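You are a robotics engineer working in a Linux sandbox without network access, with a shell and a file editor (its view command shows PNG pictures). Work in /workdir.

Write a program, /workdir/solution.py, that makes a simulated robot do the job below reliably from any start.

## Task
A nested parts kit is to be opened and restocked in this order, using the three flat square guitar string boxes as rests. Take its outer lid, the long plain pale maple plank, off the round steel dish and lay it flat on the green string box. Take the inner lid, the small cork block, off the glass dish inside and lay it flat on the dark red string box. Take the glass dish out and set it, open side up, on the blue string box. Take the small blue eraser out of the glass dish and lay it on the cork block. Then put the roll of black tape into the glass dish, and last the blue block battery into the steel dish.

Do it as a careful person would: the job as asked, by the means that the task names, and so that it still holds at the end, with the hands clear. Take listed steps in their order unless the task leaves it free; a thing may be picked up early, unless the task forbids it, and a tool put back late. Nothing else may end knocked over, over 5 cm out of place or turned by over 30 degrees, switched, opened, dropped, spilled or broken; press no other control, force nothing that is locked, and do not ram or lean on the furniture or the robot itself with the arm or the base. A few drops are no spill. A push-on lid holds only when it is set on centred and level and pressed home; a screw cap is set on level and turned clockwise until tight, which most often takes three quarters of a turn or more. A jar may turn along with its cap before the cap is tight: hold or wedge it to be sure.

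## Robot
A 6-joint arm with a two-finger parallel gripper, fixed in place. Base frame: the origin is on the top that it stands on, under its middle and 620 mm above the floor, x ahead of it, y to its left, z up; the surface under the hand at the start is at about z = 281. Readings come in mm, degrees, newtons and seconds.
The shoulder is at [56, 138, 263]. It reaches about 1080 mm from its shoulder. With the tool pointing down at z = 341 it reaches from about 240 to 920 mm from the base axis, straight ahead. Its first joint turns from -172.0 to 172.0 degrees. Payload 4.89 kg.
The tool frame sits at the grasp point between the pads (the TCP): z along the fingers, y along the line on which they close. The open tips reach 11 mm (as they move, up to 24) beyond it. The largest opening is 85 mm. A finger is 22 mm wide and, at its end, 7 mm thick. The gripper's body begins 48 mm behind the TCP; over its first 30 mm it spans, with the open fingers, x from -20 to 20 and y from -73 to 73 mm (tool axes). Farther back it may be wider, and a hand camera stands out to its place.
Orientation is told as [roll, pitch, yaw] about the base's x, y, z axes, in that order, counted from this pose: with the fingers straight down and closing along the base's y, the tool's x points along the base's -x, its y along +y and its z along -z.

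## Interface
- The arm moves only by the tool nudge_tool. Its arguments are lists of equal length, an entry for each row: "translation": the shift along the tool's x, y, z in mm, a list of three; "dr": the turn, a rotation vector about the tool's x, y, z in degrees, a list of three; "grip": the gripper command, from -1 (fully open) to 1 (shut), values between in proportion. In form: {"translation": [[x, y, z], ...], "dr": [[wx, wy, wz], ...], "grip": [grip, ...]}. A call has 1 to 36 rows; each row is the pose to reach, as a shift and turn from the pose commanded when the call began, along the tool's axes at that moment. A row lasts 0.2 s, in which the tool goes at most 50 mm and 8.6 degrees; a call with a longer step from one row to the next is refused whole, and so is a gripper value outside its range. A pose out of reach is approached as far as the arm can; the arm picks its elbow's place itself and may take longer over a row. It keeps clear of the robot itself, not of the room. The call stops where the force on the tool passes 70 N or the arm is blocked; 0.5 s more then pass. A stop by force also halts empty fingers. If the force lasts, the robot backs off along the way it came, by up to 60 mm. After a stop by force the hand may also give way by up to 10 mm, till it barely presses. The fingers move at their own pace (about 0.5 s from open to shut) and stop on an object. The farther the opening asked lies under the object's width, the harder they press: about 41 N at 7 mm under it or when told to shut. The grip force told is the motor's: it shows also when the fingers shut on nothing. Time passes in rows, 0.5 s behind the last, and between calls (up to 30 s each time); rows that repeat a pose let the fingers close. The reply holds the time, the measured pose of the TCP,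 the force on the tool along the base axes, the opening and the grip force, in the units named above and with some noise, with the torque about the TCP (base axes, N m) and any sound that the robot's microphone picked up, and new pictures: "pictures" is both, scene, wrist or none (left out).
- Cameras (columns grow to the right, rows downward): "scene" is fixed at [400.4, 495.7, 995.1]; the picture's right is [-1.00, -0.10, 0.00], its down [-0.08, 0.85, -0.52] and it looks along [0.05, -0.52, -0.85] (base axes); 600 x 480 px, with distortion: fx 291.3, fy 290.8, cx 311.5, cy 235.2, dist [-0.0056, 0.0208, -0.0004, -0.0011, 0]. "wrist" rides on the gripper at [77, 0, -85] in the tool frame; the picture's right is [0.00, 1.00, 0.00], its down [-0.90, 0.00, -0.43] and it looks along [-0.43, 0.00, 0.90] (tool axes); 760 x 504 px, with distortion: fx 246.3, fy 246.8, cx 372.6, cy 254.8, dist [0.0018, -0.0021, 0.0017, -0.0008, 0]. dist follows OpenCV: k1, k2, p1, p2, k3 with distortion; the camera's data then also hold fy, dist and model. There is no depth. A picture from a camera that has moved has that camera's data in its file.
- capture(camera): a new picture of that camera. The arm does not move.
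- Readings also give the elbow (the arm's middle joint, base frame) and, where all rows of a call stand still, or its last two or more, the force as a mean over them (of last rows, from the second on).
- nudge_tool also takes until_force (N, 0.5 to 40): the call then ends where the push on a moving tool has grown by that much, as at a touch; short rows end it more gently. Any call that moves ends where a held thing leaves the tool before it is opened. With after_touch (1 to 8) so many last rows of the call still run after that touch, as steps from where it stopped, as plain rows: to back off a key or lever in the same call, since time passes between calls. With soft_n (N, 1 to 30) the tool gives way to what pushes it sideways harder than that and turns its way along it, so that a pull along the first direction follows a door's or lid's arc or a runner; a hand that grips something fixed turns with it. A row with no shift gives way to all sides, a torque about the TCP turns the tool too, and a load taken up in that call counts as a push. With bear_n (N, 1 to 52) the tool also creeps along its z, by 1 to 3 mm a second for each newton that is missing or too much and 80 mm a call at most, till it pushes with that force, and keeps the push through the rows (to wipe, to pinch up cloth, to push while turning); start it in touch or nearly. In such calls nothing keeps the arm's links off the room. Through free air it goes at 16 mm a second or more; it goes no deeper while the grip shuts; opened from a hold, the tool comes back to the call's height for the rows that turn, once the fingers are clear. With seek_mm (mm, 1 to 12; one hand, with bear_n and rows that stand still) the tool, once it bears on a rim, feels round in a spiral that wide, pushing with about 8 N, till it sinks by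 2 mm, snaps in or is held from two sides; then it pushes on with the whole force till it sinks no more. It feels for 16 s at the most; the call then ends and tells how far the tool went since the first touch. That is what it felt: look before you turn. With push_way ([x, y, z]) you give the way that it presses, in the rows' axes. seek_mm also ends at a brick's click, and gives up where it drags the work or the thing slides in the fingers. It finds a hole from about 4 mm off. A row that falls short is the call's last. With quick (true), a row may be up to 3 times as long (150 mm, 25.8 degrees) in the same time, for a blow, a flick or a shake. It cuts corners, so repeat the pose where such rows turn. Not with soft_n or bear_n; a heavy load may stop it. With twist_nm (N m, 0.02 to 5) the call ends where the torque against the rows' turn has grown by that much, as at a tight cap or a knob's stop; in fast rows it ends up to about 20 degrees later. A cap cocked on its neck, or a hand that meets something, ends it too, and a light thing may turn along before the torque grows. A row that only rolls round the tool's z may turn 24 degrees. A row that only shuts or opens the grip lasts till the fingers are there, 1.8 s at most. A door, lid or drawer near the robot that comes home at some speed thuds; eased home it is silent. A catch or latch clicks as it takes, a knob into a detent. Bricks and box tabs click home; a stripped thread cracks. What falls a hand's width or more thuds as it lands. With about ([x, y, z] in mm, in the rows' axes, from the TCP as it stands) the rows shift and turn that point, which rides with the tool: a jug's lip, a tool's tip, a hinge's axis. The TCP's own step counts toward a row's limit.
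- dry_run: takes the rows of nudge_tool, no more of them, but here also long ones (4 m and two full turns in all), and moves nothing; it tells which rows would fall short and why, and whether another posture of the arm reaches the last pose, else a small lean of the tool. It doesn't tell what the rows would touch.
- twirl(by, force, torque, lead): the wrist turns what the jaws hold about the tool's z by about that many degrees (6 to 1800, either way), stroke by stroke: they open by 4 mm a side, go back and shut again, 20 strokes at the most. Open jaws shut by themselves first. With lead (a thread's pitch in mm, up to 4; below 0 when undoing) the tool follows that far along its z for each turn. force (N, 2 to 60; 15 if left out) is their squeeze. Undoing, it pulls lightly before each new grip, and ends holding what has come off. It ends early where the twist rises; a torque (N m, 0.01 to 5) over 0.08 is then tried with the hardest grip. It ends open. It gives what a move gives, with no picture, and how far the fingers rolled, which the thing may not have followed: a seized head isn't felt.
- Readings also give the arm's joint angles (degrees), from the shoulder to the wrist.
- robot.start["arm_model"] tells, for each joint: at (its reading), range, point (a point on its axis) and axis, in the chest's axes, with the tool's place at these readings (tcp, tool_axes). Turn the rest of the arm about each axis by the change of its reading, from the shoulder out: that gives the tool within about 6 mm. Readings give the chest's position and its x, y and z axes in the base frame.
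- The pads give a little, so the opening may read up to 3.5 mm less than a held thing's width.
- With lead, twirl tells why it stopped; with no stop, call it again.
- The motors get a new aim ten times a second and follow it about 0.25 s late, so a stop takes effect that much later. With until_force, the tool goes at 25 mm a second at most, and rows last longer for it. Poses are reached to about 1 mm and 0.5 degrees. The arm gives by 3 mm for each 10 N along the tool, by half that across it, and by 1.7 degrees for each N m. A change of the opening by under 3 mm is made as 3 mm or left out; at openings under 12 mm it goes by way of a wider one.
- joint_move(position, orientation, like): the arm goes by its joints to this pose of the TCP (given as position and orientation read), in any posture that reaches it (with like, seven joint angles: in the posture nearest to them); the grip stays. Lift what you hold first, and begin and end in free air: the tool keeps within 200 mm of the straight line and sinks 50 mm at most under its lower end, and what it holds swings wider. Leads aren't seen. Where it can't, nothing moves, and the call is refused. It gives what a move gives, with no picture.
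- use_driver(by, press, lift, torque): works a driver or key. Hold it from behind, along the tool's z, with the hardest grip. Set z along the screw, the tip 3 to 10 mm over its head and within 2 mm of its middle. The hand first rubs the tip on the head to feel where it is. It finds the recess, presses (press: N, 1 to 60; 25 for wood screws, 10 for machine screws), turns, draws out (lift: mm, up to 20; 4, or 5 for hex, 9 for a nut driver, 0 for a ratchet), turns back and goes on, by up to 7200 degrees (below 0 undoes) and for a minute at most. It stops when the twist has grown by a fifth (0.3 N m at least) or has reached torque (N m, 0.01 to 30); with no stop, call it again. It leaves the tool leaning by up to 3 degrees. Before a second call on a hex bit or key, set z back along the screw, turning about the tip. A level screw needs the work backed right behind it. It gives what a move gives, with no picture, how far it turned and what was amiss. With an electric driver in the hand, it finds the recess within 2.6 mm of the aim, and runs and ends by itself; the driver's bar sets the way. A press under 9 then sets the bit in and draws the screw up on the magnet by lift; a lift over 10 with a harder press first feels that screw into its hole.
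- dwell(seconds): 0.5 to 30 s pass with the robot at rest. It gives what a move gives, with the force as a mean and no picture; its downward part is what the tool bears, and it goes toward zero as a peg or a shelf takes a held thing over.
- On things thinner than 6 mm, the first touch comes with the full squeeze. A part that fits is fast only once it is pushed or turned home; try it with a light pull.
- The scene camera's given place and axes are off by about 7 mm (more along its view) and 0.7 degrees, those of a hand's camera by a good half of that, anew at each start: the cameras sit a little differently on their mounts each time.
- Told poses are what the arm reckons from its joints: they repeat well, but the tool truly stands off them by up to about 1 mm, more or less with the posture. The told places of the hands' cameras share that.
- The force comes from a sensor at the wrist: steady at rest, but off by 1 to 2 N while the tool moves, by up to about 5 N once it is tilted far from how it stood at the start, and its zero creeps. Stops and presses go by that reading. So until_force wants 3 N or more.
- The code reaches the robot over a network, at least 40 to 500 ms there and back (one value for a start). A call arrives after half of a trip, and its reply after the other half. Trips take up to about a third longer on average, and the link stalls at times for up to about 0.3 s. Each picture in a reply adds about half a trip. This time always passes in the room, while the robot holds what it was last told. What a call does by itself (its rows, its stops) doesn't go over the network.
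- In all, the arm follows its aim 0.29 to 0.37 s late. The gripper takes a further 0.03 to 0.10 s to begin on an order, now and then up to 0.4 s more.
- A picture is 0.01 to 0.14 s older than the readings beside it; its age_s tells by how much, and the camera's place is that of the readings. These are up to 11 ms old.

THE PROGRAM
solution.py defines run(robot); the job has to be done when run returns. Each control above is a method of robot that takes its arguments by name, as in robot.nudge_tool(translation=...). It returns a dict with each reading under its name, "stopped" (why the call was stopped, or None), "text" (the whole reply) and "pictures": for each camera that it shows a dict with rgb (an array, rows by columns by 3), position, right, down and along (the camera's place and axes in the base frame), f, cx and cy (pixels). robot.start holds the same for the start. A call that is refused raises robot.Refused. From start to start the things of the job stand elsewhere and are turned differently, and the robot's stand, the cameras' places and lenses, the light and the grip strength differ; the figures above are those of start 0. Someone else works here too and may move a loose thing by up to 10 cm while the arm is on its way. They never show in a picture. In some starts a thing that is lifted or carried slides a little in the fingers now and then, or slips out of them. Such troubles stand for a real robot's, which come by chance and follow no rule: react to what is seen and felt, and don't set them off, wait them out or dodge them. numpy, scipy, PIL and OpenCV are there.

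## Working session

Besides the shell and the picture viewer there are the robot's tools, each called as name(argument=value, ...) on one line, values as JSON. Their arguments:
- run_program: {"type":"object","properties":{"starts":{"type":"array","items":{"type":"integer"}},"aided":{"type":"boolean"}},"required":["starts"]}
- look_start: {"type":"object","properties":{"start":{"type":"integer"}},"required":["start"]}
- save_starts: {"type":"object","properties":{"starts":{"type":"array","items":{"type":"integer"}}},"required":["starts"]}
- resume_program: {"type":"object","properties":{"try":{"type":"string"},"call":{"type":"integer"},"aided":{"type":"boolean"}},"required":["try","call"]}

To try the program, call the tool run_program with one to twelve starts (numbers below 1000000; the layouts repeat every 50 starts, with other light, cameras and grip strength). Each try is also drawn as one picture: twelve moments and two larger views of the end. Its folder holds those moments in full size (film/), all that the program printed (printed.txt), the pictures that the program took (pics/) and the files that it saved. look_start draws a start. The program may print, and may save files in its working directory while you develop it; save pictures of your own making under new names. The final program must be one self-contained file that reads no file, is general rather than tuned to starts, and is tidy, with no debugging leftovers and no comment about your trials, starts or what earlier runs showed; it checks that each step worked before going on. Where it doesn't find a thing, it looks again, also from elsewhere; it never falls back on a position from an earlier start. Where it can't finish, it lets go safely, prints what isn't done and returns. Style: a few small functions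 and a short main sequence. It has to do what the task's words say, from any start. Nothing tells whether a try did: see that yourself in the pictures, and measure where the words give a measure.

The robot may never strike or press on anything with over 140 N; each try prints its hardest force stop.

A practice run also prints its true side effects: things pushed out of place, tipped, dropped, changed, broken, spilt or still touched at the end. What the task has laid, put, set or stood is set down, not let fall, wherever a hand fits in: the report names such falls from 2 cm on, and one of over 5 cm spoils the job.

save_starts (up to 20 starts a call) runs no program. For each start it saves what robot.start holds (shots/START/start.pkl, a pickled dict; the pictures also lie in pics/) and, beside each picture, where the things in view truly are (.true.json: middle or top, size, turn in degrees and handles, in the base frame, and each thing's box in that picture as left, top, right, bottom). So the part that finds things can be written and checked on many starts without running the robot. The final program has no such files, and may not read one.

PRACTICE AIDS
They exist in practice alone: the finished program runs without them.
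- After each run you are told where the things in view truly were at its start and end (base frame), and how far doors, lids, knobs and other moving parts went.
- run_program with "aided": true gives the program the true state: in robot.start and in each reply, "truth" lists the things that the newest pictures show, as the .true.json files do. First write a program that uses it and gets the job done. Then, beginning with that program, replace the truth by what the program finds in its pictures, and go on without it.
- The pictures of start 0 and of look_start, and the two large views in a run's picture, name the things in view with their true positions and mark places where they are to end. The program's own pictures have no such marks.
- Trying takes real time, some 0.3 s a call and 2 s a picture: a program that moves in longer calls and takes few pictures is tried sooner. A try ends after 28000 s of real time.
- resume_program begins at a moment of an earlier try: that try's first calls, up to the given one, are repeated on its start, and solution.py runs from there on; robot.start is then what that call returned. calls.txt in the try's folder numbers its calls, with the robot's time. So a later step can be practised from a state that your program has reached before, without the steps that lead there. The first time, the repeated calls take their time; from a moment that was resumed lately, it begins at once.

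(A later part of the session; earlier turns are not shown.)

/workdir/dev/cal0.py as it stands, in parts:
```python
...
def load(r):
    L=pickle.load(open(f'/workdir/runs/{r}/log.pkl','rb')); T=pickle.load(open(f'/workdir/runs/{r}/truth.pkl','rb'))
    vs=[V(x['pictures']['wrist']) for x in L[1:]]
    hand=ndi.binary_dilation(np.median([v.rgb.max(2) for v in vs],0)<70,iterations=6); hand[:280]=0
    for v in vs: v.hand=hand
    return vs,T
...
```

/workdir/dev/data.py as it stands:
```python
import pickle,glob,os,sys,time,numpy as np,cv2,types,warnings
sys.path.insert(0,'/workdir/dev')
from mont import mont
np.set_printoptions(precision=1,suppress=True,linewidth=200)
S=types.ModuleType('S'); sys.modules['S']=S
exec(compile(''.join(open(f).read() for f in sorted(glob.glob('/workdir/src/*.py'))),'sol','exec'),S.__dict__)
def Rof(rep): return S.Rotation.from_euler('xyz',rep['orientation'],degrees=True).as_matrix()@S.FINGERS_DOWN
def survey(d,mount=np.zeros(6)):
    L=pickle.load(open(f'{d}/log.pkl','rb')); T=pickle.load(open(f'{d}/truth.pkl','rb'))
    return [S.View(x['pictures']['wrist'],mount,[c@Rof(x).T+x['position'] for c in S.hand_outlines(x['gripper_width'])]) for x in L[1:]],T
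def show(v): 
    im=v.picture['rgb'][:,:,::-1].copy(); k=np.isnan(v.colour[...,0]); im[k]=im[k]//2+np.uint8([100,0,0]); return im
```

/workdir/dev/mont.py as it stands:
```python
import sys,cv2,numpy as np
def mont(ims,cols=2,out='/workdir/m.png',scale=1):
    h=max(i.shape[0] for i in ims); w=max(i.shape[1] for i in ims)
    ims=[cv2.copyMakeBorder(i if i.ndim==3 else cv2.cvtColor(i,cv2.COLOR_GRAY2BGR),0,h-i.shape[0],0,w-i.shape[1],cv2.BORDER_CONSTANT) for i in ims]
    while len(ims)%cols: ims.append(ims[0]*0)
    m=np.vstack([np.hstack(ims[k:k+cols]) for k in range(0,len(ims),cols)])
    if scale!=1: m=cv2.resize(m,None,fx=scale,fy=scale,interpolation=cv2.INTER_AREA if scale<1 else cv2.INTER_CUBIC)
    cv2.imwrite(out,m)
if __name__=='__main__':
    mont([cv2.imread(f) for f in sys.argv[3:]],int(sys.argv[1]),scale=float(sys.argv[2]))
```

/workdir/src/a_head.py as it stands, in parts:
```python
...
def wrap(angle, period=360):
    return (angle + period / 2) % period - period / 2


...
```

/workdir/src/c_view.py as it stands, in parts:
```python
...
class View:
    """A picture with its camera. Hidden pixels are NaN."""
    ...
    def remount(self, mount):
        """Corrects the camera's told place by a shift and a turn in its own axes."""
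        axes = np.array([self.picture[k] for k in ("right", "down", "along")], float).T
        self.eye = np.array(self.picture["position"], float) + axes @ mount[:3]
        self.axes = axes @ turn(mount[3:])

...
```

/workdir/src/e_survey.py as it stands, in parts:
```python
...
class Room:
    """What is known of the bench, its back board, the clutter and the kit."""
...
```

run_program(starts=[0,1,8,27,33,26], aided=true)

```text
start 0: the program ran to its end; ended at 596 s after 263 calls; force stops 0; side effects: battery is still touched; picture: runs/011_start0/film.png
truly, at the start (base frame, mm): maple blank middle [680.0, 200.0, 342.0], turned 180.0 degrees; green string box middle [630.0, -80.0, 286.0], turned -71.0 degrees; red string box middle [679.0, 380.0, 286.0], turned 57.0 degrees; glass dish middle [680.0, 200.0, 307.0], turned 180.0 degrees; blue string box middle [516.0, 406.0, 286.0], turned -61.0 degrees; black insulating tape middle [743.0, 39.0, 290.0], turned -18.0 degrees; block battery middle [946.0, 12.0, 305.0], turned 71.0 degrees; steel parts dish middle [680.0, 200.0, 302.0], turned 180.0 degrees; kitchen scale tare button middle [305.0, 86.0, 300.0], slid to -0.0 (shut 0.0, open 2.0); kitchen scale middle [360.0, 0.0, 290.0], turned 180.0 degrees; lab beaker middle [515.0, -70.0, 329.0], turned 180.0 degrees
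truly, at the end (base frame, mm): maple blank middle [641.0, -30.0, 301.0], turned 153.0 degrees; green string box middle [635.0, -42.0, 285.0], turned -68.0 degrees; cork sanding block middle [680.0, 380.0, 296.0], turned -165.0 degrees; red string box middle [679.0, 380.0, 286.0], turned 57.0 degrees; glass dish middle [516.0, 408.0, 302.0], turned 179.0 degrees; blue string box middle [516.0, 406.0, 286.0], turned -61.0 degrees; blue fret eraser middle [679.0, 379.0, 304.0], turned -165.0 degrees; black insulating tape middle [514.0, 403.0, 303.0], turned -3.0 degrees; block battery middle [684.0, 197.0, 345.0], turned 85.0 degrees; steel parts dish middle [680.0, 200.0, 302.0], turned 180.0 degrees; yellow polishing cloth middle [907.0, 297.0, 283.0], its own corners [[966.0, 387.0, 282.0], [815.0, 358.0, 283.0], [853.0, 210.0, 284.0], [999.0, 237.0, 283.0]], 97% lying open; spare control knob middle [920.0, 100.0, 288.0], turned 180.0 degrees; lab beaker middle [515.0, -70.0, 329.0], turned 180.0 degrees; spare control knob middle [960.0, 88.0, 288.0], turned 180.0 degrees; spare control knob middle [1000.0, 100.0, 288.0], turned 180.0 degrees; spare machine head middle [1030.0, 214.0, 297.0], turned 120.0 degrees
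truly, parts that move: kitchen scale tare button slides from 0 (shut) to 2 (open) mm: -0 at the start, -0 to -0 on the way, -0 at the end; red pliers handle turns from 0 (shut) to 32 (open) degrees: -0 at the start, -0 to -0 on the way, -0 at the end; white jig wire turns from -8 (shut) to 22 (open) degrees: 12 at the start, 12 to 12 on the way, 12 at the end
Trying again: the battery did not come to rest on the steel dish.
Trying again: the battery did not come to rest on the steel dish.
Trying again: the battery did not come to rest on the steel dish.
Trying again: the battery did not come to rest on the steel dish.
Trying again: the battery did not come to rest on the steel dish.
Trying again: the battery did not come to rest on the steel dish.
Trying again: the battery did not come to rest on the steel dish.
Trying again: the battery did not come to rest on the steel dish.
Trying again: the battery did not come to rest on the steel dish.
Trying again: the battery did not come to rest on the steel dish.
Stopped: the battery could not be put in its place.

start 1: the program ran to its end; ended at 492 s after 250 calls; force stops 0; side effects: none; picture: runs/011_start1/film.png
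truly, at the start (base frame, mm): maple blank middle [680.0, 200.0, 342.0], turned 180.0 degrees; green string box middle [670.0, -91.0, 286.0], turned 87.0 degrees; red string box middle [729.0, 389.0, 286.0], turned -103.0 degrees; glass dish middle [680.0, 200.0, 307.0], turned 180.0 degrees; blue string box middle [478.0, 260.0, 286.0], turned -131.0 degrees; black insulating tape middle [792.0, -47.0, 290.0], turned 78.0 degrees; block battery middle [962.0, -33.0, 305.0], turned 35.0 degrees; steel parts dish middle [680.0, 200.0, 302.0], turned 180.0 degrees; lab beaker middle [515.0, -70.0, 329.0], turned 180.0 degrees; kitchen scale middle [360.0, 0.0, 290.0], turned 180.0 degrees; kitchen scale tare button middle [305.0, 86.0, 300.0], slid to -0.0 (shut 0.0, open 2.0)
truly, at the end (base frame, mm): maple blank middle [688.0, -39.0, 301.0], turned 160.0 degrees; green string box middle [679.0, -53.0, 285.0], turned 87.0 degrees; cork sanding block middle [729.0, 390.0, 296.0], turned -165.0 degrees; red string box middle [729.0, 389.0, 286.0], turned -103.0 degrees; glass dish middle [479.0, 263.0, 302.0], turned 176.0 degrees; blue string box middle [478.0, 260.0, 286.0], turned -131.0 degrees; blue fret eraser middle [729.0, 390.0, 304.0], turned -167.0 degrees; black insulating tape middle [478.0, 260.0, 303.0], turned 141.0 degrees; block battery middle [681.0, 200.0, 319.0], turned 95.0 degrees; steel parts dish middle [680.0, 200.0, 302.0], turned 180.0 degrees; spare control knob middle [920.0, 100.0, 288.0], turned 180.0 degrees; yellow polishing cloth middle [907.0, 297.0, 283.0], its own corners [[966.0, 387.0, 282.0], [815.0, 358.0, 283.0], [853.0, 210.0, 284.0], [999.0, 237.0, 283.0]], 97% lying open; spare control knob middle [960.0, 88.0,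 288.0], turned 180.0 degrees; spare control knob middle [1000.0, 100.0, 288.0], turned 180.0 degrees; spare machine head middle [1030.0, 214.0, 297.0], turned 120.0 degrees; lab beaker middle [515.0, -70.0, 329.0], turned 180.0 degrees
truly, parts that move: kitchen scale tare button slides from 0 (shut) to 2 (open) mm: -0 at the start, -0 to -0 on the way, -0 at the end; red pliers handle turns from 0 (shut) to 32 (open) degrees: -0 at the start, -0 to -0 on the way, -0 at the end; white jig wire turns from -8 (shut) to 22 (open) degrees: 12 at the start, 12 to 12 on the way, 12 at the end

start 8: the program ran to its end; ended at 526 s after 230 calls; force stops 0; side effects: none; picture: runs/011_start8/film.png
truly, at the start (base frame, mm): maple blank middle [250.0, -680.0, 342.0], turned 90.0 degrees; green string box middle [21.0, -641.0, 286.0], turned 66.0 degrees; red string box middle [439.0, -677.0, 286.0], turned 161.0 degrees; glass dish middle [250.0, -680.0, 307.0], turned 90.0 degrees; blue string box middle [289.0, -536.0, 286.0], turned -95.0 degrees; black insulating tape middle [-7.0, -914.0, 290.0], turned -134.0 degrees; block battery middle [116.0, -804.0, 305.0], turned -128.0 degrees; steel parts dish middle [250.0, -680.0, 302.0], turned 90.0 degrees; kitchen scale tare button middle [136.0, -305.0, 300.0], slid to -0.0 (shut 0.0, open 2.0); kitchen scale middle [50.0, -360.0, 290.0], turned 90.0 degrees; lab beaker middle [-20.0, -515.0, 329.0], turned 90.0 degrees
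truly, at the end (base frame, mm): maple blank middle [27.0, -647.0, 301.0], turned 69.0 degrees; green string box middle [21.0, -641.0, 286.0], turned 66.0 degrees; cork sanding block middle [440.0, -677.0, 296.0], turned 105.0 degrees; red string box middle [439.0, -677.0, 286.0], turned 161.0 degrees; glass dish middle [288.0, -536.0, 302.0], turned 93.0 degrees; blue string box middle [289.0, -536.0, 286.0], turned -95.0 degrees; blue fret eraser middle [440.0, -677.0, 304.0], turned 106.0 degrees; black insulating tape middle [291.0, -534.0, 303.0], turned -89.0 degrees; block battery middle [249.0, -682.0, 319.0], turned -95.0 degrees; steel parts dish middle [250.0, -680.0, 302.0], turned 90.0 degrees; spare control knob middle [150.0, -920.0, 288.0], turned 90.0 degrees; yellow polishing cloth middle [347.0, -907.0, 283.0], its own corners [[437.0, -966.0, 282.0], [408.0, -814.0, 283.0], [260.0, -853.0, 284.0], [288.0, -999.0, 283.0]], 97% lying open; spare control knob middle [138.0, -960.0, 288.0], turned 90.0 degrees; spare control knob middle [150.0, -1000.0, 288.0], turned 90.0 degrees; spare machine head middle [264.0, -1030.0, 297.0], turned 30.0 degrees; lab beaker middle [-20.0, -515.0, 329.0], turned 90.0 degrees
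truly, parts that move: kitchen scale tare button slides from 0 (shut) to 2 (open) mm: -0 at the start, -0 to -0 on the way, -0 at the end; red pliers handle turns from 0 (shut) to 32 (open) degrees: -0 at the start, -0 to -0 on the way, -0 at the end; white jig wire turns from -8 (shut) to 22 (open) degrees: 12 at the start, 12 to 12 on the way, 12 at the end

start 27: the program ran to its end; ended at 485 s after 232 calls; force stops 0; side effects: polish cloth was pushed out of place; picture: runs/011_start27/film.png
truly, at the start (base frame, mm): maple blank middle [680.0, 200.0, 342.0], turned 180.0 degrees; green string box middle [717.0, -31.0, 286.0], turned -115.0 degrees; red string box middle [726.0, 390.0, 286.0], turned 47.0 degrees; glass dish middle [680.0, 200.0, 307.0], turned 180.0 degrees; blue string box middle [545.0, 407.0, 286.0], turned -92.0 degrees; black insulating tape middle [845.0, -20.0, 290.0], turned 86.0 degrees; block battery middle [1078.0, 214.0, 305.0], turned 62.0 degrees; steel parts dish middle [680.0, 200.0, 302.0], turned 180.0 degrees; kitchen scale tare button middle [305.0, 86.0, 300.0], slid to -0.0 (shut 0.0, open 2.0); kitchen scale middle [360.0, 0.0, 290.0], turned 180.0 degrees; lab beaker middle [515.0, -70.0, 329.0], turned 180.0 degrees
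truly, at the end (base frame, mm): maple blank middle [709.0, -28.0, 301.0], turned 150.0 degrees; green string box middle [717.0, -31.0, 285.0], turned -115.0 degrees; cork sanding block middle [727.0, 389.0, 296.0], turned -165.0 degrees; red string box middle [726.0, 390.0, 286.0], turned 47.0 degrees; glass dish middle [546.0, 404.0, 302.0], turned -178.0 degrees; blue string box middle [545.0, 407.0, 286.0], turned -92.0 degrees; blue fret eraser middle [726.0, 389.0, 304.0], turned -163.0 degrees; black insulating tape middle [547.0, 399.0, 303.0], turned 119.0 degrees; block battery middle [681.0, 199.0, 319.0], turned 62.0 degrees; steel parts dish middle [680.0, 200.0, 302.0], turned 180.0 degrees; spare control knob middle [920.0, 100.0, 288.0], turned 180.0 degrees; spare control knob middle [960.0, 88.0, 288.0], turned 180.0 degrees; yellow polishing cloth middle [646.0, 407.0, 296.0], its own corners [[744.0, 436.0, 294.0], [634.0, 422.0, 282.0], [583.0, 422.0, 316.0], [661.0, 325.0, 283.0]], 65% lying open; spare control knob middle [1000.0, 100.0, 288.0], turned 180.0 degrees; spare machine head middle [1030.0, 214.0, 297.0], turned 120.0 degrees; lab beaker middle [515.0, -70.0, 329.0], turned 180.0 degrees
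truly, parts that move: kitchen scale tare button slides from 0 (shut) to 2 (open) mm: -0 at the start, -0 to -0 on the way, -0 at the end; red pliers handle turns from 0 (shut) to 32 (open) degrees: -0 at the start, -0 to -0 on the way, -0 at the end; white jig wire turns from -8 (shut) to 22 (open) degrees: 12 at the start, 12 to 12 on the way, 12 at the end

start 33: the program ran to its end; ended at 479 s after 225 calls; force stops 0; side effects: none; picture: runs/011_start33/film.png
truly, at the start (base frame, mm): maple blank middle [680.0, 200.0, 342.0], turned 180.0 degrees; green string box middle [874.0, -62.0, 286.0], turned -57.0 degrees; red string box middle [666.0, 353.0, 286.0], turned -107.0 degrees; glass dish middle [680.0, 200.0, 307.0], turned 180.0 degrees; blue string box middle [518.0, 228.0, 286.0], turned 126.0 degrees; black insulating tape middle [862.0, 119.0, 290.0], turned 82.0 degrees; block battery middle [1001.0, -8.0, 305.0], turned -177.0 degrees; steel parts dish middle [680.0, 200.0, 302.0], turned 180.0 degrees; lab beaker middle [515.0, -70.0, 329.0], turned 180.0 degrees; kitchen scale middle [360.0, 0.0, 290.0], turned 180.0 degrees; kitchen scale tare button middle [305.0, 86.0, 300.0], slid to -0.0 (shut 0.0, open 2.0)
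truly, at the end (base frame, mm): maple blank middle [850.0, -33.0, 301.0], turned 165.0 degrees; green string box middle [848.0, -35.0, 285.0], turned -56.0 degrees; cork sanding block middle [667.0, 353.0, 296.0], turned 180.0 degrees; red string box middle [666.0, 353.0, 286.0], turned -107.0 degrees; glass dish middle [518.0, 228.0, 302.0], turned -179.0 degrees; blue string box middle [518.0, 228.0, 286.0], turned 126.0 degrees; blue fret eraser middle [667.0, 353.0, 304.0], turned -163.0 degrees; black insulating tape middle [516.0, 224.0, 303.0], turned 82.0 degrees; block battery middle [682.0, 200.0, 319.0], turned -177.0 degrees; steel parts dish middle [680.0, 200.0, 302.0], turned 180.0 degrees; yellow polishing cloth middle [907.0, 297.0, 283.0], its own corners [[967.0, 387.0, 282.0], [815.0, 357.0, 283.0], [853.0, 209.0, 284.0], [999.0, 237.0, 283.0]], 97% lying open; spare machine head middle [1030.0, 214.0, 297.0], turned 120.0 degrees; lab beaker middle [515.0, -70.0, 329.0], turned 180.0 degrees; red pliers handle middle [1095.0, 158.0, 285.0], turned to -0.0 degrees (shut 0.0, open 32.0); red pliers middle [1100.0, 142.0, 285.0], turned 172.0 degrees; potentiometer wiring jig middle [1100.0, 285.0, 297.0], turned -171.0 degrees
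truly, parts that move: kitchen scale tare button slides from 0 (shut) to 2 (open) mm: -0 at the start, -0 to -0 on the way, -0 at the end; white jig wire turns from -8 (shut) to 22 (open) degrees: 12 at the start, 12 to 12 on the way, 12 at the end; red pliers handle turns from 0 (shut) to 32 (open) degrees: -0 at the start, -0 to -0 on the way, -0 at the end

start 26: the program ran to its end; ended at 441 s after 230 calls; force stops 0; side effects: none; picture: runs/011_start26/film.png
truly, at the start (base frame, mm): maple blank middle [339.0, 622.0, 342.0], turned -135.0 degrees; green string box middle [635.0, 538.0, 286.0], turned 46.0 degrees; red string box middle [268.0, 780.0, 286.0], turned -80.0 degrees; glass dish middle [339.0, 622.0, 307.0], turned -135.0 degrees; blue string box middle [126.0, 687.0, 286.0], turned -7.0 degrees; black insulating tape middle [669.0, 686.0, 290.0], turned -125.0 degrees; block battery middle [580.0, 664.0, 305.0], turned 149.0 degrees; steel parts dish middle [339.0, 622.0, 302.0], turned -135.0 degrees; lab beaker middle [414.0, 315.0, 329.0], turned -135.0 degrees; kitchen scale middle [255.0, 255.0, 290.0], turned -135.0 degrees; kitchen scale tare button middle [155.0, 277.0, 300.0], slid to -0.0 (shut 0.0, open 2.0)
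truly, at the end (base frame, mm): maple blank middle [630.0, 543.0, 301.0], turned -138.0 degrees; green string box middle [635.0, 538.0, 285.0], turned 46.0 degrees; cork sanding block middle [268.0, 781.0, 296.0], turned -134.0 degrees; red string box middle [268.0, 780.0, 286.0], turned -80.0 degrees; glass dish middle [126.0, 687.0, 302.0], turned -132.0 degrees; blue string box middle [126.0, 687.0, 286.0], turned -7.0 degrees; blue fret eraser middle [268.0, 781.0, 304.0], turned -118.0 degrees; black insulating tape middle [121.0, 686.0, 303.0], turned -20.0 degrees; block battery middle [341.0, 624.0, 319.0], turned 148.0 degrees; steel parts dish middle [339.0, 622.0, 302.0], turned -135.0 degrees; yellow polishing cloth middle [431.0, 851.0, 283.0], its own corners [[409.0, 957.0, 282.0], [323.0, 829.0, 283.0], [454.0, 751.0, 284.0], [538.0, 874.0, 283.0]], 97% lying open; spare control knob middle [636.0, 778.0, 288.0], turned -135.0 degrees; spare machine head middle [577.0, 880.0, 297.0], turned 165.0 degrees; lab beaker middle [414.0, 315.0, 329.0], turned -135.0 degrees; white jig wire middle [539.0, 965.0, 300.0], turned to 12.0 degrees (shut -8.0, open 22.0); red pliers handle middle [662.0, 887.0, 285.0], turned to -0.0 degrees (shut 0.0, open 32.0)
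truly, parts that move: kitchen scale tare button slides from 0 (shut) to 2 (open) mm: -0 at the start, -0 to -0 on the way, -0 at the end; white jig wire turns from -8 (shut) to 22 (open) degrees: 12 at the start, 12 to 12 on the way, 12 at the end; red pliers handle turns from 0 (shut) to 32 (open) degrees: -0 at the start, -0 to -0 on the way, -0 at the end
```

```bash
cd /workdir; for d in runs/011_*; do echo "== $d"; grep -E "BAD|SETBACK|end clock|feel_bench" $d/dev.txt | cut -c1-170 | head -24; done
```

```text
== runs/011_start0
[17] feel_bench 280.5179166666666 (13.9s)
[46] spot steel dish 20 False 0.29 [678.6 198.6 280.5] 0 (148, 148, 42) err [-1.4 -1.4 -0.5] dz0 -0.5 yaw 0 tilt 0 BAD
[46] spot blue box 20 False 0.29 [678.6 198.6 280.5] 0 (100, 100, 9) err [ 162.6 -207.4   -0.5] dz0 -0.5 yaw -29 tilt 0 BAD
[46] spot battery 20 False 0.24 [678.6 198.6 280.5] 0 (26, 18, 48) err [-267.4  186.6   -0.5] dz0 -0.5 yaw -71 tilt 0 BAD
[79] spot green box 1 False 0.00 [634.6 -43.6 280.5] 22 (100, 100, 9) err [-0.4 -0.6 -0.5] dz0 -0.5 yaw -0 tilt 0 BAD
[208] spot battery 1 True 0.59 [961.7   5.1 280.5] 156 (48, 26, 18) err [15.7 -6.9 -0.5] dz0 -0.5 yaw 85 tilt 0 BAD
[218] set_down SETBACK the battery did not come to rest on the steel dish
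[223] set_down SETBACK the battery did not come to rest on the steel dish
[228] set_down SETBACK the battery did not come to rest on the steel dish
[233] set_down SETBACK the battery did not come to rest on the steel dish
[238] set_down SETBACK the battery did not come to rest on the steel dish
[243] set_down SETBACK the battery did not come to rest on the steel dish
[248] set_down SETBACK the battery did not come to rest on the steel dish
[253] set_down SETBACK the battery did not come to rest on the steel dish
[258] set_down SETBACK the battery did not come to rest on the steel dish
[263] set_down SETBACK the battery did not come to rest on the steel dish
[263] end clock 595.3 real 741
== runs/011_start1
[12] spot maple plank 6 True 0.55 [682.2 202.5 323.8] 0 (300, 70, 22) err [ 2.2  2.5 -7.2] dz0 -7.2 yaw 0 tilt 0 BAD
[17] feel_bench 280.91666666666663 (15.6s)
[46] spot battery 20 True 0.32 [473.4 217.6 280.9] 139 (48, 26, 18) err [-488.6  250.6   -0.1] dz0 -0.1 yaw -76 tilt 0 BAD
[104] spot green box 1 False 0.00 [679.8 -51.4 280.9] -3 (100, 100, 9) err [ 0.8  0.6 -0.1] dz0 -0.1 yaw 0 tilt 0 BAD
[227] spot battery 2 True 0.48 [974.6 -35.9 263.8] 40 (26, 18, 48) err [ 12.6  -2.9 -17.2] dz0 -17.2 yaw 5 tilt 0 BAD
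[233] spot battery 1 True 0.65 [974.6 -46.3 281. ] 130 (48, 26, 18) err [ 12.6 -13.3   0. ] dz0 0.0 yaw -85 tilt 0 BAD
[250] end clock 491.8 real 708
== runs/011_start26
[12] spot maple plank 6 True 0.45 [343.  622.9 330.6] 45 (300, 70, 22) err [ 4.   0.9 -0.4] dz0 -0.4 yaw -0 tilt 0 BAD
[17] feel_bench 280.8170833333333 (11.4s)
[63] spot green box 1 False 0.00 [635.3 537.5 280.8] 46 (100, 100, 9) err [ 0.3 -0.5 -0.2] dz0 -0.2 yaw 0 tilt 0 BAD
[159] spot tape 2 True 0.63 [677.2 691.9 270.2] 0 (51, 51, 17) err [  8.2   5.9 -10.8] dz0 -10.8 yaw 0 tilt 0 BAD
[230] end clock 440.7 real 634
== runs/011_start27
[19] feel_bench 280.5170833333333 (15.3s)
[48] spot battery 20 False 0.22 [681.6 197.4 280.5] 0 (26, 18, 48) err [-396.4  -16.6   -0.5] dz0 -0.5 yaw -62 tilt 0 BAD
[65] spot green box 1 False 0.00 [717.2 -31.9 280.5] 65 (100, 100, 9) err [ 0.2 -0.9 -0.5] dz0 -0.5 yaw -0 tilt 0 BAD
[209] spot battery 2 True 0.40 [1071.7  213.   280.5] 94 (26, 18, 48) err [-6.3 -1.  -0.5] dz0 -4.5 yaw 32 tilt 0 BAD
[215] spot battery 1 True 0.53 [1064.1  216.2  281. ] 78 (26, 18, 48) err [-13.9   2.2   0. ] dz0 0.0 yaw 16 tilt 0 BAD
[232] end clock 484.6 real 688
== runs/011_start33
[12] spot maple plank 6 True 0.57 [678.9 200.1 325.9] -1 (300, 70, 22) err [-1.1  0.1 -5.1] dz0 -5.1 yaw -1 tilt 0 BAD
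[17] feel_bench 280.8170833333333 (11.9s)
[46] spot battery 20 False 0.26 [680.  200.  280.8] 0 (26, 18, 48) err [-321.   208.    -0.2] dz0 -0.2 yaw -3 tilt 0 BAD
[202] spot battery 2 True 0.54 [1010.9  -12.5  267.1] 1 (26, 18, 48) err [  9.9  -4.5 -13.9] dz0 -13.9 yaw -2 tilt 0 BAD
[208] spot battery 1 True 0.58 [995.4  -7.3 281. ] -8 (26, 18, 48) err [-5.6  0.7  0. ] dz0 0.0 yaw -11 tilt 0 BAD
[225] spot battery 2 True 0.67 [573.1 222.5 289.8] 127 (26, 18, 48) err [-108.9   22.5   -5.2] dz0 -9.3 yaw -56 tilt 0 BAD
[225] end clock 478.7 real 637
== runs/011_start8
[12] spot maple plank 6 True 0.50 [ 254.7 -673.4  332.8] 90 (300, 70, 22) err [4.7 6.6 1.8] dz0 1.8 yaw -0 tilt 0 BAD
[17] feel_bench 280.8166666666666 (13.7s)
[46] spot steel dish 20 False 0.29 [ 250.  -680.   280.8] 0 (148, 148, 42) err [ 0.   0.  -0.2] dz0 -0.2 yaw 0 tilt 0 BAD
[46] spot tape 20 False 0.30 [ 250.  -680.   280.8] 0 (51, 51, 17) err [257.  234.   -0.2] dz0 -0.2 yaw 0 tilt 0 BAD
[46] spot battery 20 True 0.36 [ 256.4 -508.5  280.8] 84 (48, 26, 18) err [140.4 295.5  -0.2] dz0 -0.2 yaw 32 tilt 0 BAD
[63] spot green box 1 False 0.00 [  21.8 -641.3  280.8] 66 (100, 100, 9) err [ 0.8 -0.3 -0.2] dz0 -0.2 yaw 0 tilt 0 BAD
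[159] spot tape 2 True 0.71 [ -11.  -928.3  265.9] 0 (51, 51, 17) err [ -4.  -14.3 -15.1] dz0 -15.1 yaw 0 tilt 0 BAD
[184] spot glass dish 2 True 0.24 [ 290.6 -535.   296.8] 0 (84, 84, 24) err [0.6 1.  6.8] dz0 6.8 yaw 0 tilt 0 BAD
[230] end clock 524.8 real 698
```

```bash
cd /workdir; awk -F'[][]' '$2>=200 && $2<=229' runs/011_start0/dev.txt | cut -c1-200; echo; awk -F'[][]' '$2>=160' runs/011_start27/dev.txt | grep -v "nudge 3 " | cut -c1-200
```

```text
[202] spot battery 2 True 0.59 [943.8  12.7 280.5] 70 (26, 18, 48) err [-2.2  0.7 -0.5] dz0 -5.1 yaw -1 tilt 0
[206] spot steel dish 2 True 0.78 [679.  198.3 280.5] 0 (148, 148, 42) err [-1.  -1.7 -0.5] dz0 1.3 yaw 0 tilt 0
[206] plan_move battery>steel dish []: 11 [939.   14.4 330.1] lean 24 spin 13  | 11 [673.9 198.8 344.1] lean 24 spin 12 -> [679.  198.3 294.5] 85 (0.1s)
[208] spot battery 1 True 0.59 [961.7   5.1 280.5] 156 (48, 26, 18) err [15.7 -6.9 -0.5] dz0 -0.5 yaw 85 tilt 0 BAD
[209]    nudge 3  [903.4, 27.1, 413.6] [0.0, -24.0, -20.2] F [0.1, 0.4, 1.3] w 48.4  
[210]    nudge 3  [922.1, 20.4, 371.4] [0.0, -24.0, -20.2] F [-0.2, 0.4, 0.6] w 48.4  
[211]    nudge 13 4 [939.0, 14.7, 330.1] [0.0, -24.0, -20.2] F [-0.9, 0.5, 1.0] w 48.4  
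[212]    nudge 3  [938.9, 14.7, 330.4] [0.0, -24.0, -20.2] F [-1.0, 0.7, 1.6] w 26.7  
[213] pick done (14.3s)
[215] spot steel dish 1 True 0.60 [681.  197.9 280.5] 0 (148, 148, 42) err [ 1.  -2.1 -0.5] dz0 -0.5 yaw 0 tilt 0
[217]    nudge 8 4 [676.3, 198.1, 363.1] [0.0, -23.7, -5.3] F [0.4, 0.6, 2.5] w 26.4 stopped in row 3: the force on the tool changed by as much as was asked; the commanded pose now lies on the ro 
[218]    nudge 3  [676.3, 198.0, 388.0] [0.0, -23.7, -5.3] F [0.2, 0.0, -0.4] w 26.4  
[218] set_down SETBACK the battery did not come to rest on the steel dish
[220] spot steel dish 1 True 0.60 [681.4 197.8 280.5] 0 (148, 148, 42) err [ 1.4 -2.2 -0.5] dz0 -0.5 yaw 0 tilt 0
[222]    nudge 8 4 [676.5, 197.9, 362.8] [-0.5, -24.2, -5.1] F [-0.5, 0.7, 1.2] w 26.4 stopped in row 3: the force on the tool changed by as much as was asked; the commanded pose now lies on the ro 
[223]    nudge 3  [676.3, 197.8, 387.8] [-0.5, -24.2, -5.1] F [-0.4, 0.6, 0.2] w 26.4  
[223] set_down SETBACK the battery did not come to rest on the steel dish
[225] spot steel dish 1 True 0.62 [680.5 198.8 280.5] 0 (148, 148, 42) err [ 0.5 -1.2 -0.5] dz0 -0.5 yaw 0 tilt 0
[227]    nudge 8 4 [676.2, 199.2, 363.0] [0.1, -24.2, -5.3] F [-0.4, 1.0, 1.6] w 26.4 stopped in row 3: the force on the tool changed by as much as was asked; the commanded pose now lies on the ro 
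[228]    nudge 3  [676.0, 199.0, 388.0] [0.2, -24.2, -5.3] F [-0.6, 0.4, -0.3] w 26.4  
[228] set_down SETBACK the battery did not come to rest on the steel dish

[161] spot tape 2 True 0.87 [846.  -21.1 280.5] 0 (51, 51, 17) err [ 1.  -1.1 -0.5] dz0 -1.8 yaw 0 tilt 0
[165] spot glass dish 2 True 0.22 [544.3 404.4 289.5] 0 (84, 84, 24) err [-1.7  0.4 -0.5] dz0 5.0 yaw 0 tilt 0
[165] plan_move tape>glass dish []: none | none (0.0s)
[165] plan_move tape>bench []: 8 [847.5 -17.  306.4] lean 18 spin -75  | 11 [822.2 234.2 306.4] lean 18 spin 61 -> [820.  238.  280.5] -60 (0.1s)
[167] spot tape 1 True 0.93 [844.8 -20.9 280.5] 0 (51, 51, 17) err [-0.2 -0.9 -0.5] dz0 -0.5 yaw 0 tilt 0
[170]    nudge 13 4 [847.4, -17.1, 305.8] [-0.1, 18.0, 69.9] F [0.8, 0.0, 1.2] w 73.1  
[172] pick done (15.9s)
[174]    nudge 7 4 [820.5, 242.4, 306.3] [-0.1, 18.0, 84.6] F [0.2, -0.3, 1.5] w 52.1 stopped in row 7: the force on the tool changed by as much as was asked; the commanded pose now lies on the ro 
[176]    nudge 8 8 [820.9, 250.6, 329.5] [-0.1, 18.0, 84.6] F [0.5, -0.1, 0.9] w 58.8  
[178] set_down done (15.9s)
[182] spot tape 2 True 0.80 [821.1 238.  280.5] 0 (51, 51, 17) err [ 1.1  0.  -0.5] dz0 -0.5 yaw 0 tilt 2
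[186] spot glass dish 2 True 0.24 [544.3 404.7 289.5] 0 (84, 84, 24) err [-1.7  0.7 -0.5] dz0 5.7 yaw 0 tilt 0
[186] plan_move tape>glass dish []: 0 [817.4 258.7 309.3] lean 0 spin -1  | 84 [544.3 419.7 322.3] lean 0 spin 29 -> [544.3 398.7 293.5] 0 (0.4s)
[188] spot tape 1 True 0.73 [821.2 237.6 280.5] 0 (51, 51, 17) err [ 1.2 -0.4 -0.5] dz0 -0.5 yaw 0 tilt 2
[191]    nudge 13 4 [817.2, 258.7, 308.9] [0.2, -0.3, 9.8] F [-0.2, 0.1, 0.1] w 25.2  
[193] pick done (18.7s)
[195] spot glass dish 1 True 0.17 [544.5 403.  289.5] 0 (84, 84, 24) err [-1.5 -1.  -0.5] dz0 -0.5 yaw 0 tilt 0
[197]    nudge 12 4 [538.9, 416.7, 321.7] [-0.3, -0.1, 24.9] F [-0.7, 0.6, 1.0] w 12.9 stopped in row 12: the force on the tool changed by as much as was asked; the commanded pose now lies on the r 
[199]    nudge 8 8 [538.8, 416.5, 346.4] [-0.3, -0.1, 24.9] F [-0.5, -0.2, -0.5] w 16.8  
[201] set_down done (41.0s)
[205] spot tape 2 True 0.35 [547.6 399.1 293.5] 0 (51, 51, 17) err [ 0.6  0.1 -0.5] dz0 2.7 yaw 0 tilt 0
[205] spot glass dish 2 True 0.23 [544.  403.6 289.5] 0 (84, 84, 24) err [-2.  -0.4 -0.5] dz0 4.2 yaw 0 tilt 0
[205] put done (137.0s)
[209] spot battery 2 True 0.40 [1071.7  213.   280.5] 94 (26, 18, 48) err [-6.3 -1.  -0.5] dz0 -4.5 yaw 32 tilt 0 BAD
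[213] spot steel dish 2 True 0.79 [679.8 198.4 280.5] 0 (148, 148, 42) err [-0.2 -1.6 -0.5] dz0 1.0 yaw 0 tilt 0
[213] plan_move battery>steel dish []: 44 [1069.5  215.2  324.8] lean 48 spin 10  | 45 [671.4 200.3 338.3] lean 48 spin 18 -> [679.8 198.4 294.5] 77 (0.1s)
[215] spot battery 1 True 0.53 [1064.1  216.2  281. ] 78 (26, 18, 48) err [-13.9   2.2   0. ] dz0 0.0 yaw 16 tilt 0 BAD
[218]    nudge 13 4 [1070.3, 215.2, 324.9] [-0.4, -48.0, -7.9] F [-2.8, -1.7, -0.3] w 47.9  
[220] pick done (15.2s)
[222] spot steel dish 1 True 0.65 [681.3 198.6 280.5] 0 (148, 148, 42) err [ 1.3 -1.4 -0.5] dz0 -0.5 yaw 0 tilt 0
[224]    nudge 9 4 [672.6, 200.4, 339.2] [0.1, -48.0, -8.3] F [-3.0, -1.3, 0.2] w 30.8 stopped in row 9: the force on the tool changed by as much as was asked; the commanded pose now lies on the ro 
[226]    nudge 8 8 [654.2, 203.5, 355.8] [0.1, -48.0, -8.3] F [-2.7, -1.4, -0.8] w 41.2  
[228] set_down done (19.3s)
[232] spot battery 2 True 0.58 [680.6 199.2 294.5] 62 (26, 18, 48) err [-0.4  0.2 -0.5] dz0 -3.2 yaw -0 tilt 0
[232] spot steel dish 2 True 0.90 [679.9 199.2 280.5] 0 (148, 148, 42) err [-0.1 -0.8 -0.5] dz0 0.8 yaw 0 tilt 0
[232] put done (66.7s)
[232] end clock 484.6 real 688
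```

View /workdir/runs/011_start27/film.png

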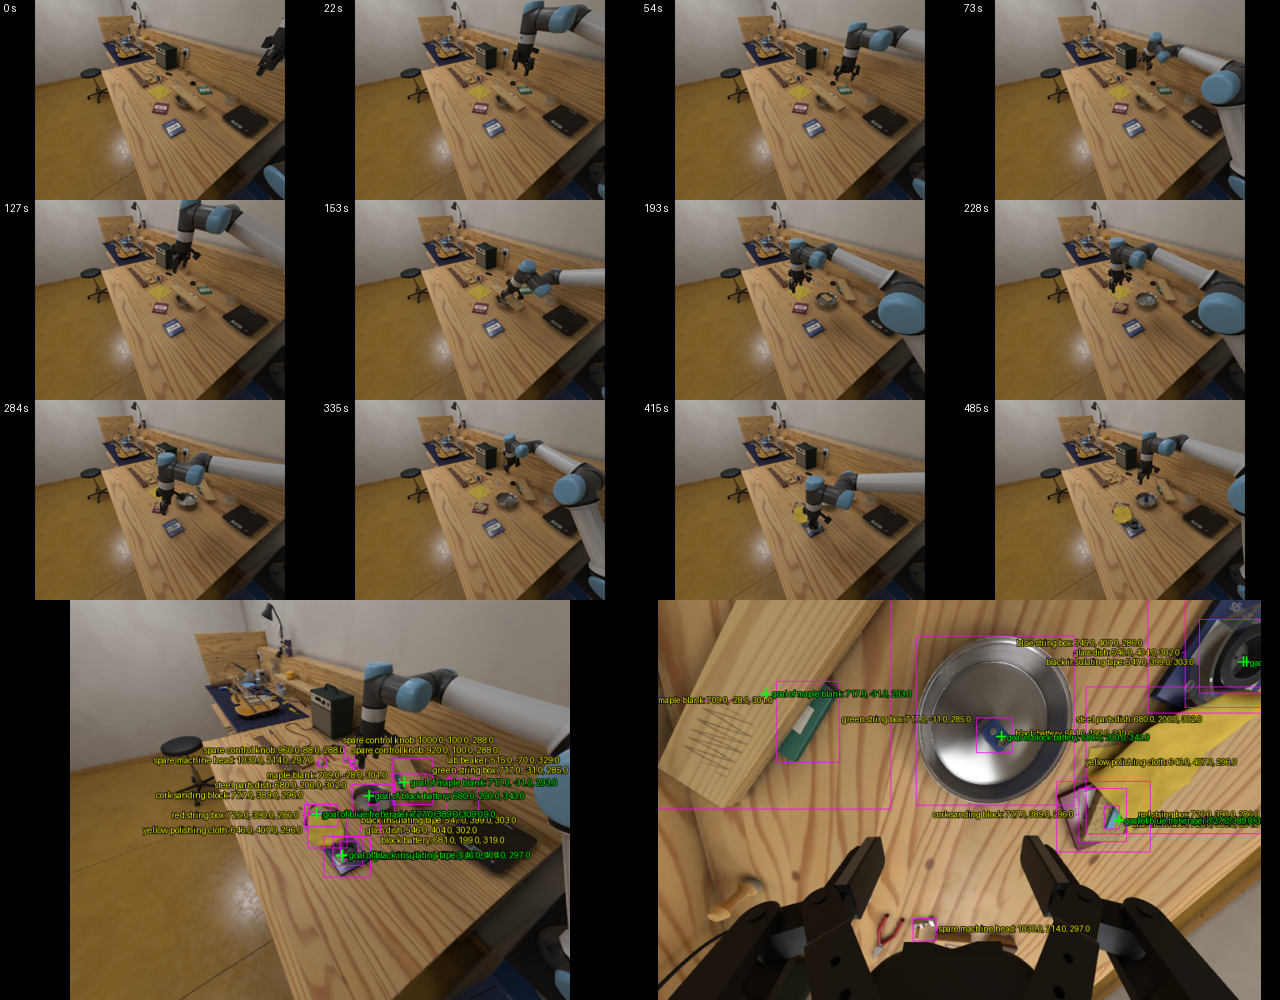

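```bash
cd /workdir; python3 dev/mont.py 3 0.66 runs/011_start0/v{079,208,215}.png runs/011_start1/v{225,227,233}.png runs/011_start27/v{207,209,215}.png; python3 - <<'E'
import pickle,numpy as np
D=pickle.load(open('/workdir/runs/011_start0/dev.pkl','rb'))
for k in (208,215,220,225):
    p,h,T=D['views'][k]; print(k,np.round(p['position']),T['block battery'])
E
```

```text
208 [805.  63. 461.] {'name': 'block battery', 'centre': [946.0, 12.0, 305.0], 'size': [26.0, 18.0, 48.0], 'yaw': 71.0, 'tilt': 0, 'foot_top_z': [281.0, 330.0]}
215 [605. 204. 492.] {'name': 'block battery', 'centre': [717.0, 195.0, 402.0], 'size': [26.0, 18.0, 48.0], 'yaw': 85.0, 'tilt': 5, 'foot_top_z': [377.0, 427.0]}
220 [607. 205. 492.] {'name': 'block battery', 'centre': [719.0, 195.0, 402.0], 'size': [26.0, 18.0, 48.0], 'yaw': 85.0, 'tilt': 5, 'foot_top_z': [377.0, 428.0]}
225 [607. 204. 492.] {'name': 'block battery', 'centre': [719.0, 195.0, 402.0], 'size': [26.0, 18.0, 48.0], 'yaw': 85.0, 'tilt': 5, 'foot_top_z': [377.0, 427.0]}
```

View /workdir/m.png

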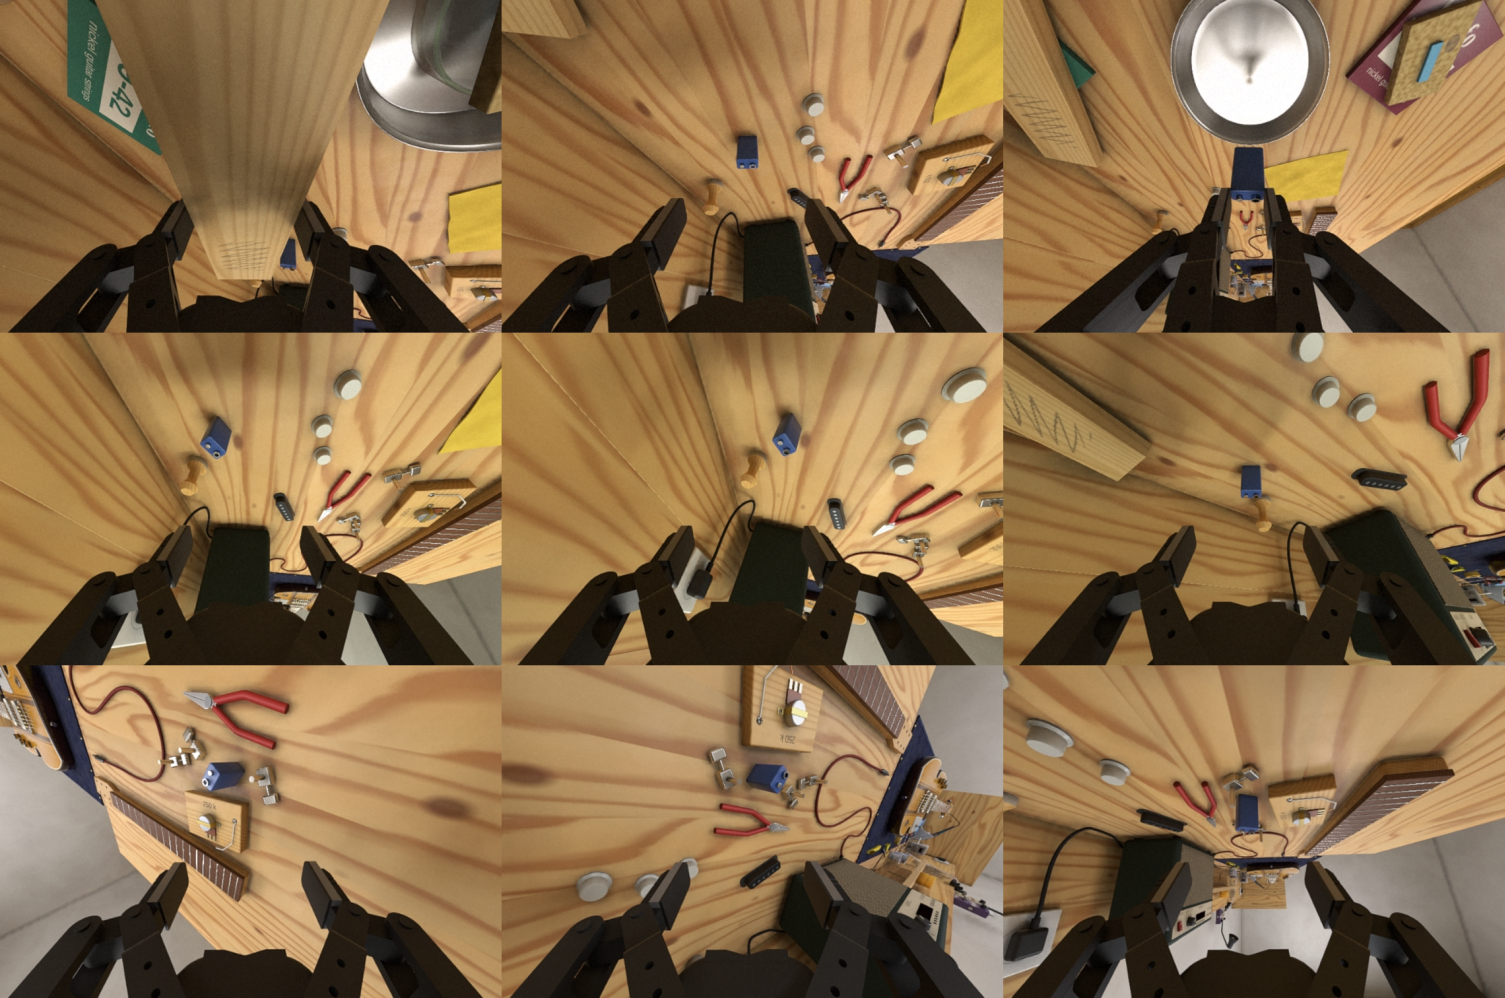

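```bash
cd /workdir/dev; cat > moves.py <<'E'
import pickle,sys,glob,numpy as np
for d in sorted(sum([glob.glob('/workdir/runs/'+a+'*') for a in sys.argv[1:]],[])):
    D=pickle.load(open(d+'/dev.pkl','rb')); last={}; o=[]
    for k,(p,h,T) in sorted(D['views'].items()):
        for n,t in T.items():
            if 'spare' in n: continue
            c=np.array(t['centre'])
            if n in last and np.linalg.norm(c-last[n][1])>8: o.append('%s@%d:%.0f%s'%(n[:9],k,np.linalg.norm((c-last[n][1])[:2]),'^' if len(h)>6 else ''))
            last[n]=(k,c)
    print(d[-12:],*o)
E
python3 moves.py 011
cat > ev.py <<'E'
from data import *
import collections
from multiprocessing import Pool
def load(d):
    D=pickle.load(open(d+'/dev.pkl','rb')); C={}
    def view(k,mount):
        if k not in C:
            p,h,T=D['views'][k]; C[k]=S.View(dict(p,rgb=cv2.imread(f'{d}/v{k:03d}.png')[:,:,::-1]),mount,h)
        C[k].remount(mount); return C[k]
    return D,view
def setup(D,s):
    room=S.Room(); room.bench=s['bench']
    for k,(size,foot,yaw) in s['state'].items():
        t=getattr(room.kit,k); t.foot=None if foot is None else foot.copy(); t.yaw=yaw
        if max(size)<50: t.size=size
    return room,[t for t in vars(room.kit).values() if t.name==s['name']][0]
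def work(d):
    D,view=load(d); out=[]
    for s in D['spots']:
        if not s['truth'] or (NAME and not any(n in s['name'] for n in NAME.split(','))) or len(s['views'])==6: continue
        room,th=setup(D,s); t=s['truth']; tf=np.array([*t['centre'][:2],t['foot_top_z'][0]])
        vs=[view(k,s['mount']) for k in s['views']]; t0=time.time()
        sc,f=room.match(th,vs,s['reach']); e=f.foot-tf
        ey=0 if th.bore else S.wrap(f.yaw-t['yaw'],90 if th.size[0]==th.size[1] else 180)
        out.append((d[-11:],s['call'],th.name,min(len(vs),3),sc,e,ey,f.size,t['tilt'],time.time()-t0))
    return out
NAME=sys.argv[1].strip('-') if len(sys.argv)>1 else ''
if __name__=='__main__':
    cv2.setNumThreads(1)
    ds=sorted(sum([glob.glob('/workdir/runs/'+a+'*') for a in sys.argv[2:]],[]))
    with Pool(2) as p: R=sum(p.map(work,ds,1),[])
    G=collections.defaultdict(list)
    for r in R:
        if np.hypot(*r[5][:2])>4 or abs(r[5][2])>3 or abs(r[6])>10: print('BAD',*r[:4],'%.2f'%r[4],r[5],'%.0f'%r[6],*r[7:9])
        else: G[r[2:4]].append(r)
    for k,g in sorted(G.items()):
        sc=[r[4] for r in g]; lo=g[int(np.argmin(sc))]; e=[np.hypot(*r[5][:2]) for r in g]
        print('%-12s %d n%-3d score min %.2f (%s %d) med %.2f  err mean %.1f max %.1f yaw %.1f  t %.1f'%(*k,len(g),min(sc),*lo[:2],np.median(sc),np.mean(e),max(e),max(abs(r[6]) for r in g),np.mean([r[9] for r in g])))
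E
```

```text
s/011_start0 green str@64:37 maple bla@79:163^ maple bla@87:116 cork sand@106:215^ cork sand@114:78 glass dis@133:180^ blue fret@133:180^ glass dis@141:89 blue fret@141:89 blue fret@161:239^ blue fret@169:79 black ins@188:383^ black ins@196:80 block bat@215:293^
s/011_start1 black ins@73:141 green str@89:40 maple bla@104:165^ maple bla@112:112 cork sand@131:226^ cork sand@139:59 glass dis@158:189^ blue fret@158:189^ glass dis@166:86 blue fret@166:88 blue fret@186:334^ blue fret@194:62 black ins@213:313^ black ins@221:80 block bat@240:350^ block bat@248:21
/011_start26 maple bla@63:239^ maple bla@71:110 cork sand@90:172^ cork sand@98:42 glass dis@117:291^ blue fret@117:288^ glass dis@125:87 blue fret@125:85 blue fret@145:214^ blue fret@153:47 black ins@178:385 black ins@193:377^ black ins@201:79 block bat@220:205^ block bat@228:67
/011_start27 maple bla@65:196^ maple bla@73:129 cork sand@92:218^ cork sand@100:68 glass dis@119:327^ blue fret@119:327^ glass dis@127:88 blue fret@127:87 blue fret@147:247^ blue fret@155:70 black ins@180:259 black ins@195:268^ yellow po@195:241^ black ins@203:79 yellow po@203:47 block bat@222:412^ block bat@230:15
/011_start33 green str@64:37 maple bla@79:264^ maple bla@87:108 cork sand@106:165^ cork sand@114:78 glass dis@133:195^ blue fret@133:193^ glass dis@141:87 blue fret@141:86 blue fret@161:259^ blue fret@169:70 black ins@188:283^ black ins@196:79 block bat@215:355^ block bat@223:32
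s/011_start8 maple bla@63:141^ maple bla@71:118 cork sand@90:207^ cork sand@98:57 glass dis@117:208^ blue fret@117:208^ glass dis@125:86 blue fret@125:86 blue fret@145:267^ blue fret@153:69 black ins@178:559 black ins@193:117^ black ins@201:81 block bat@220:135^ block bat@228:75
```

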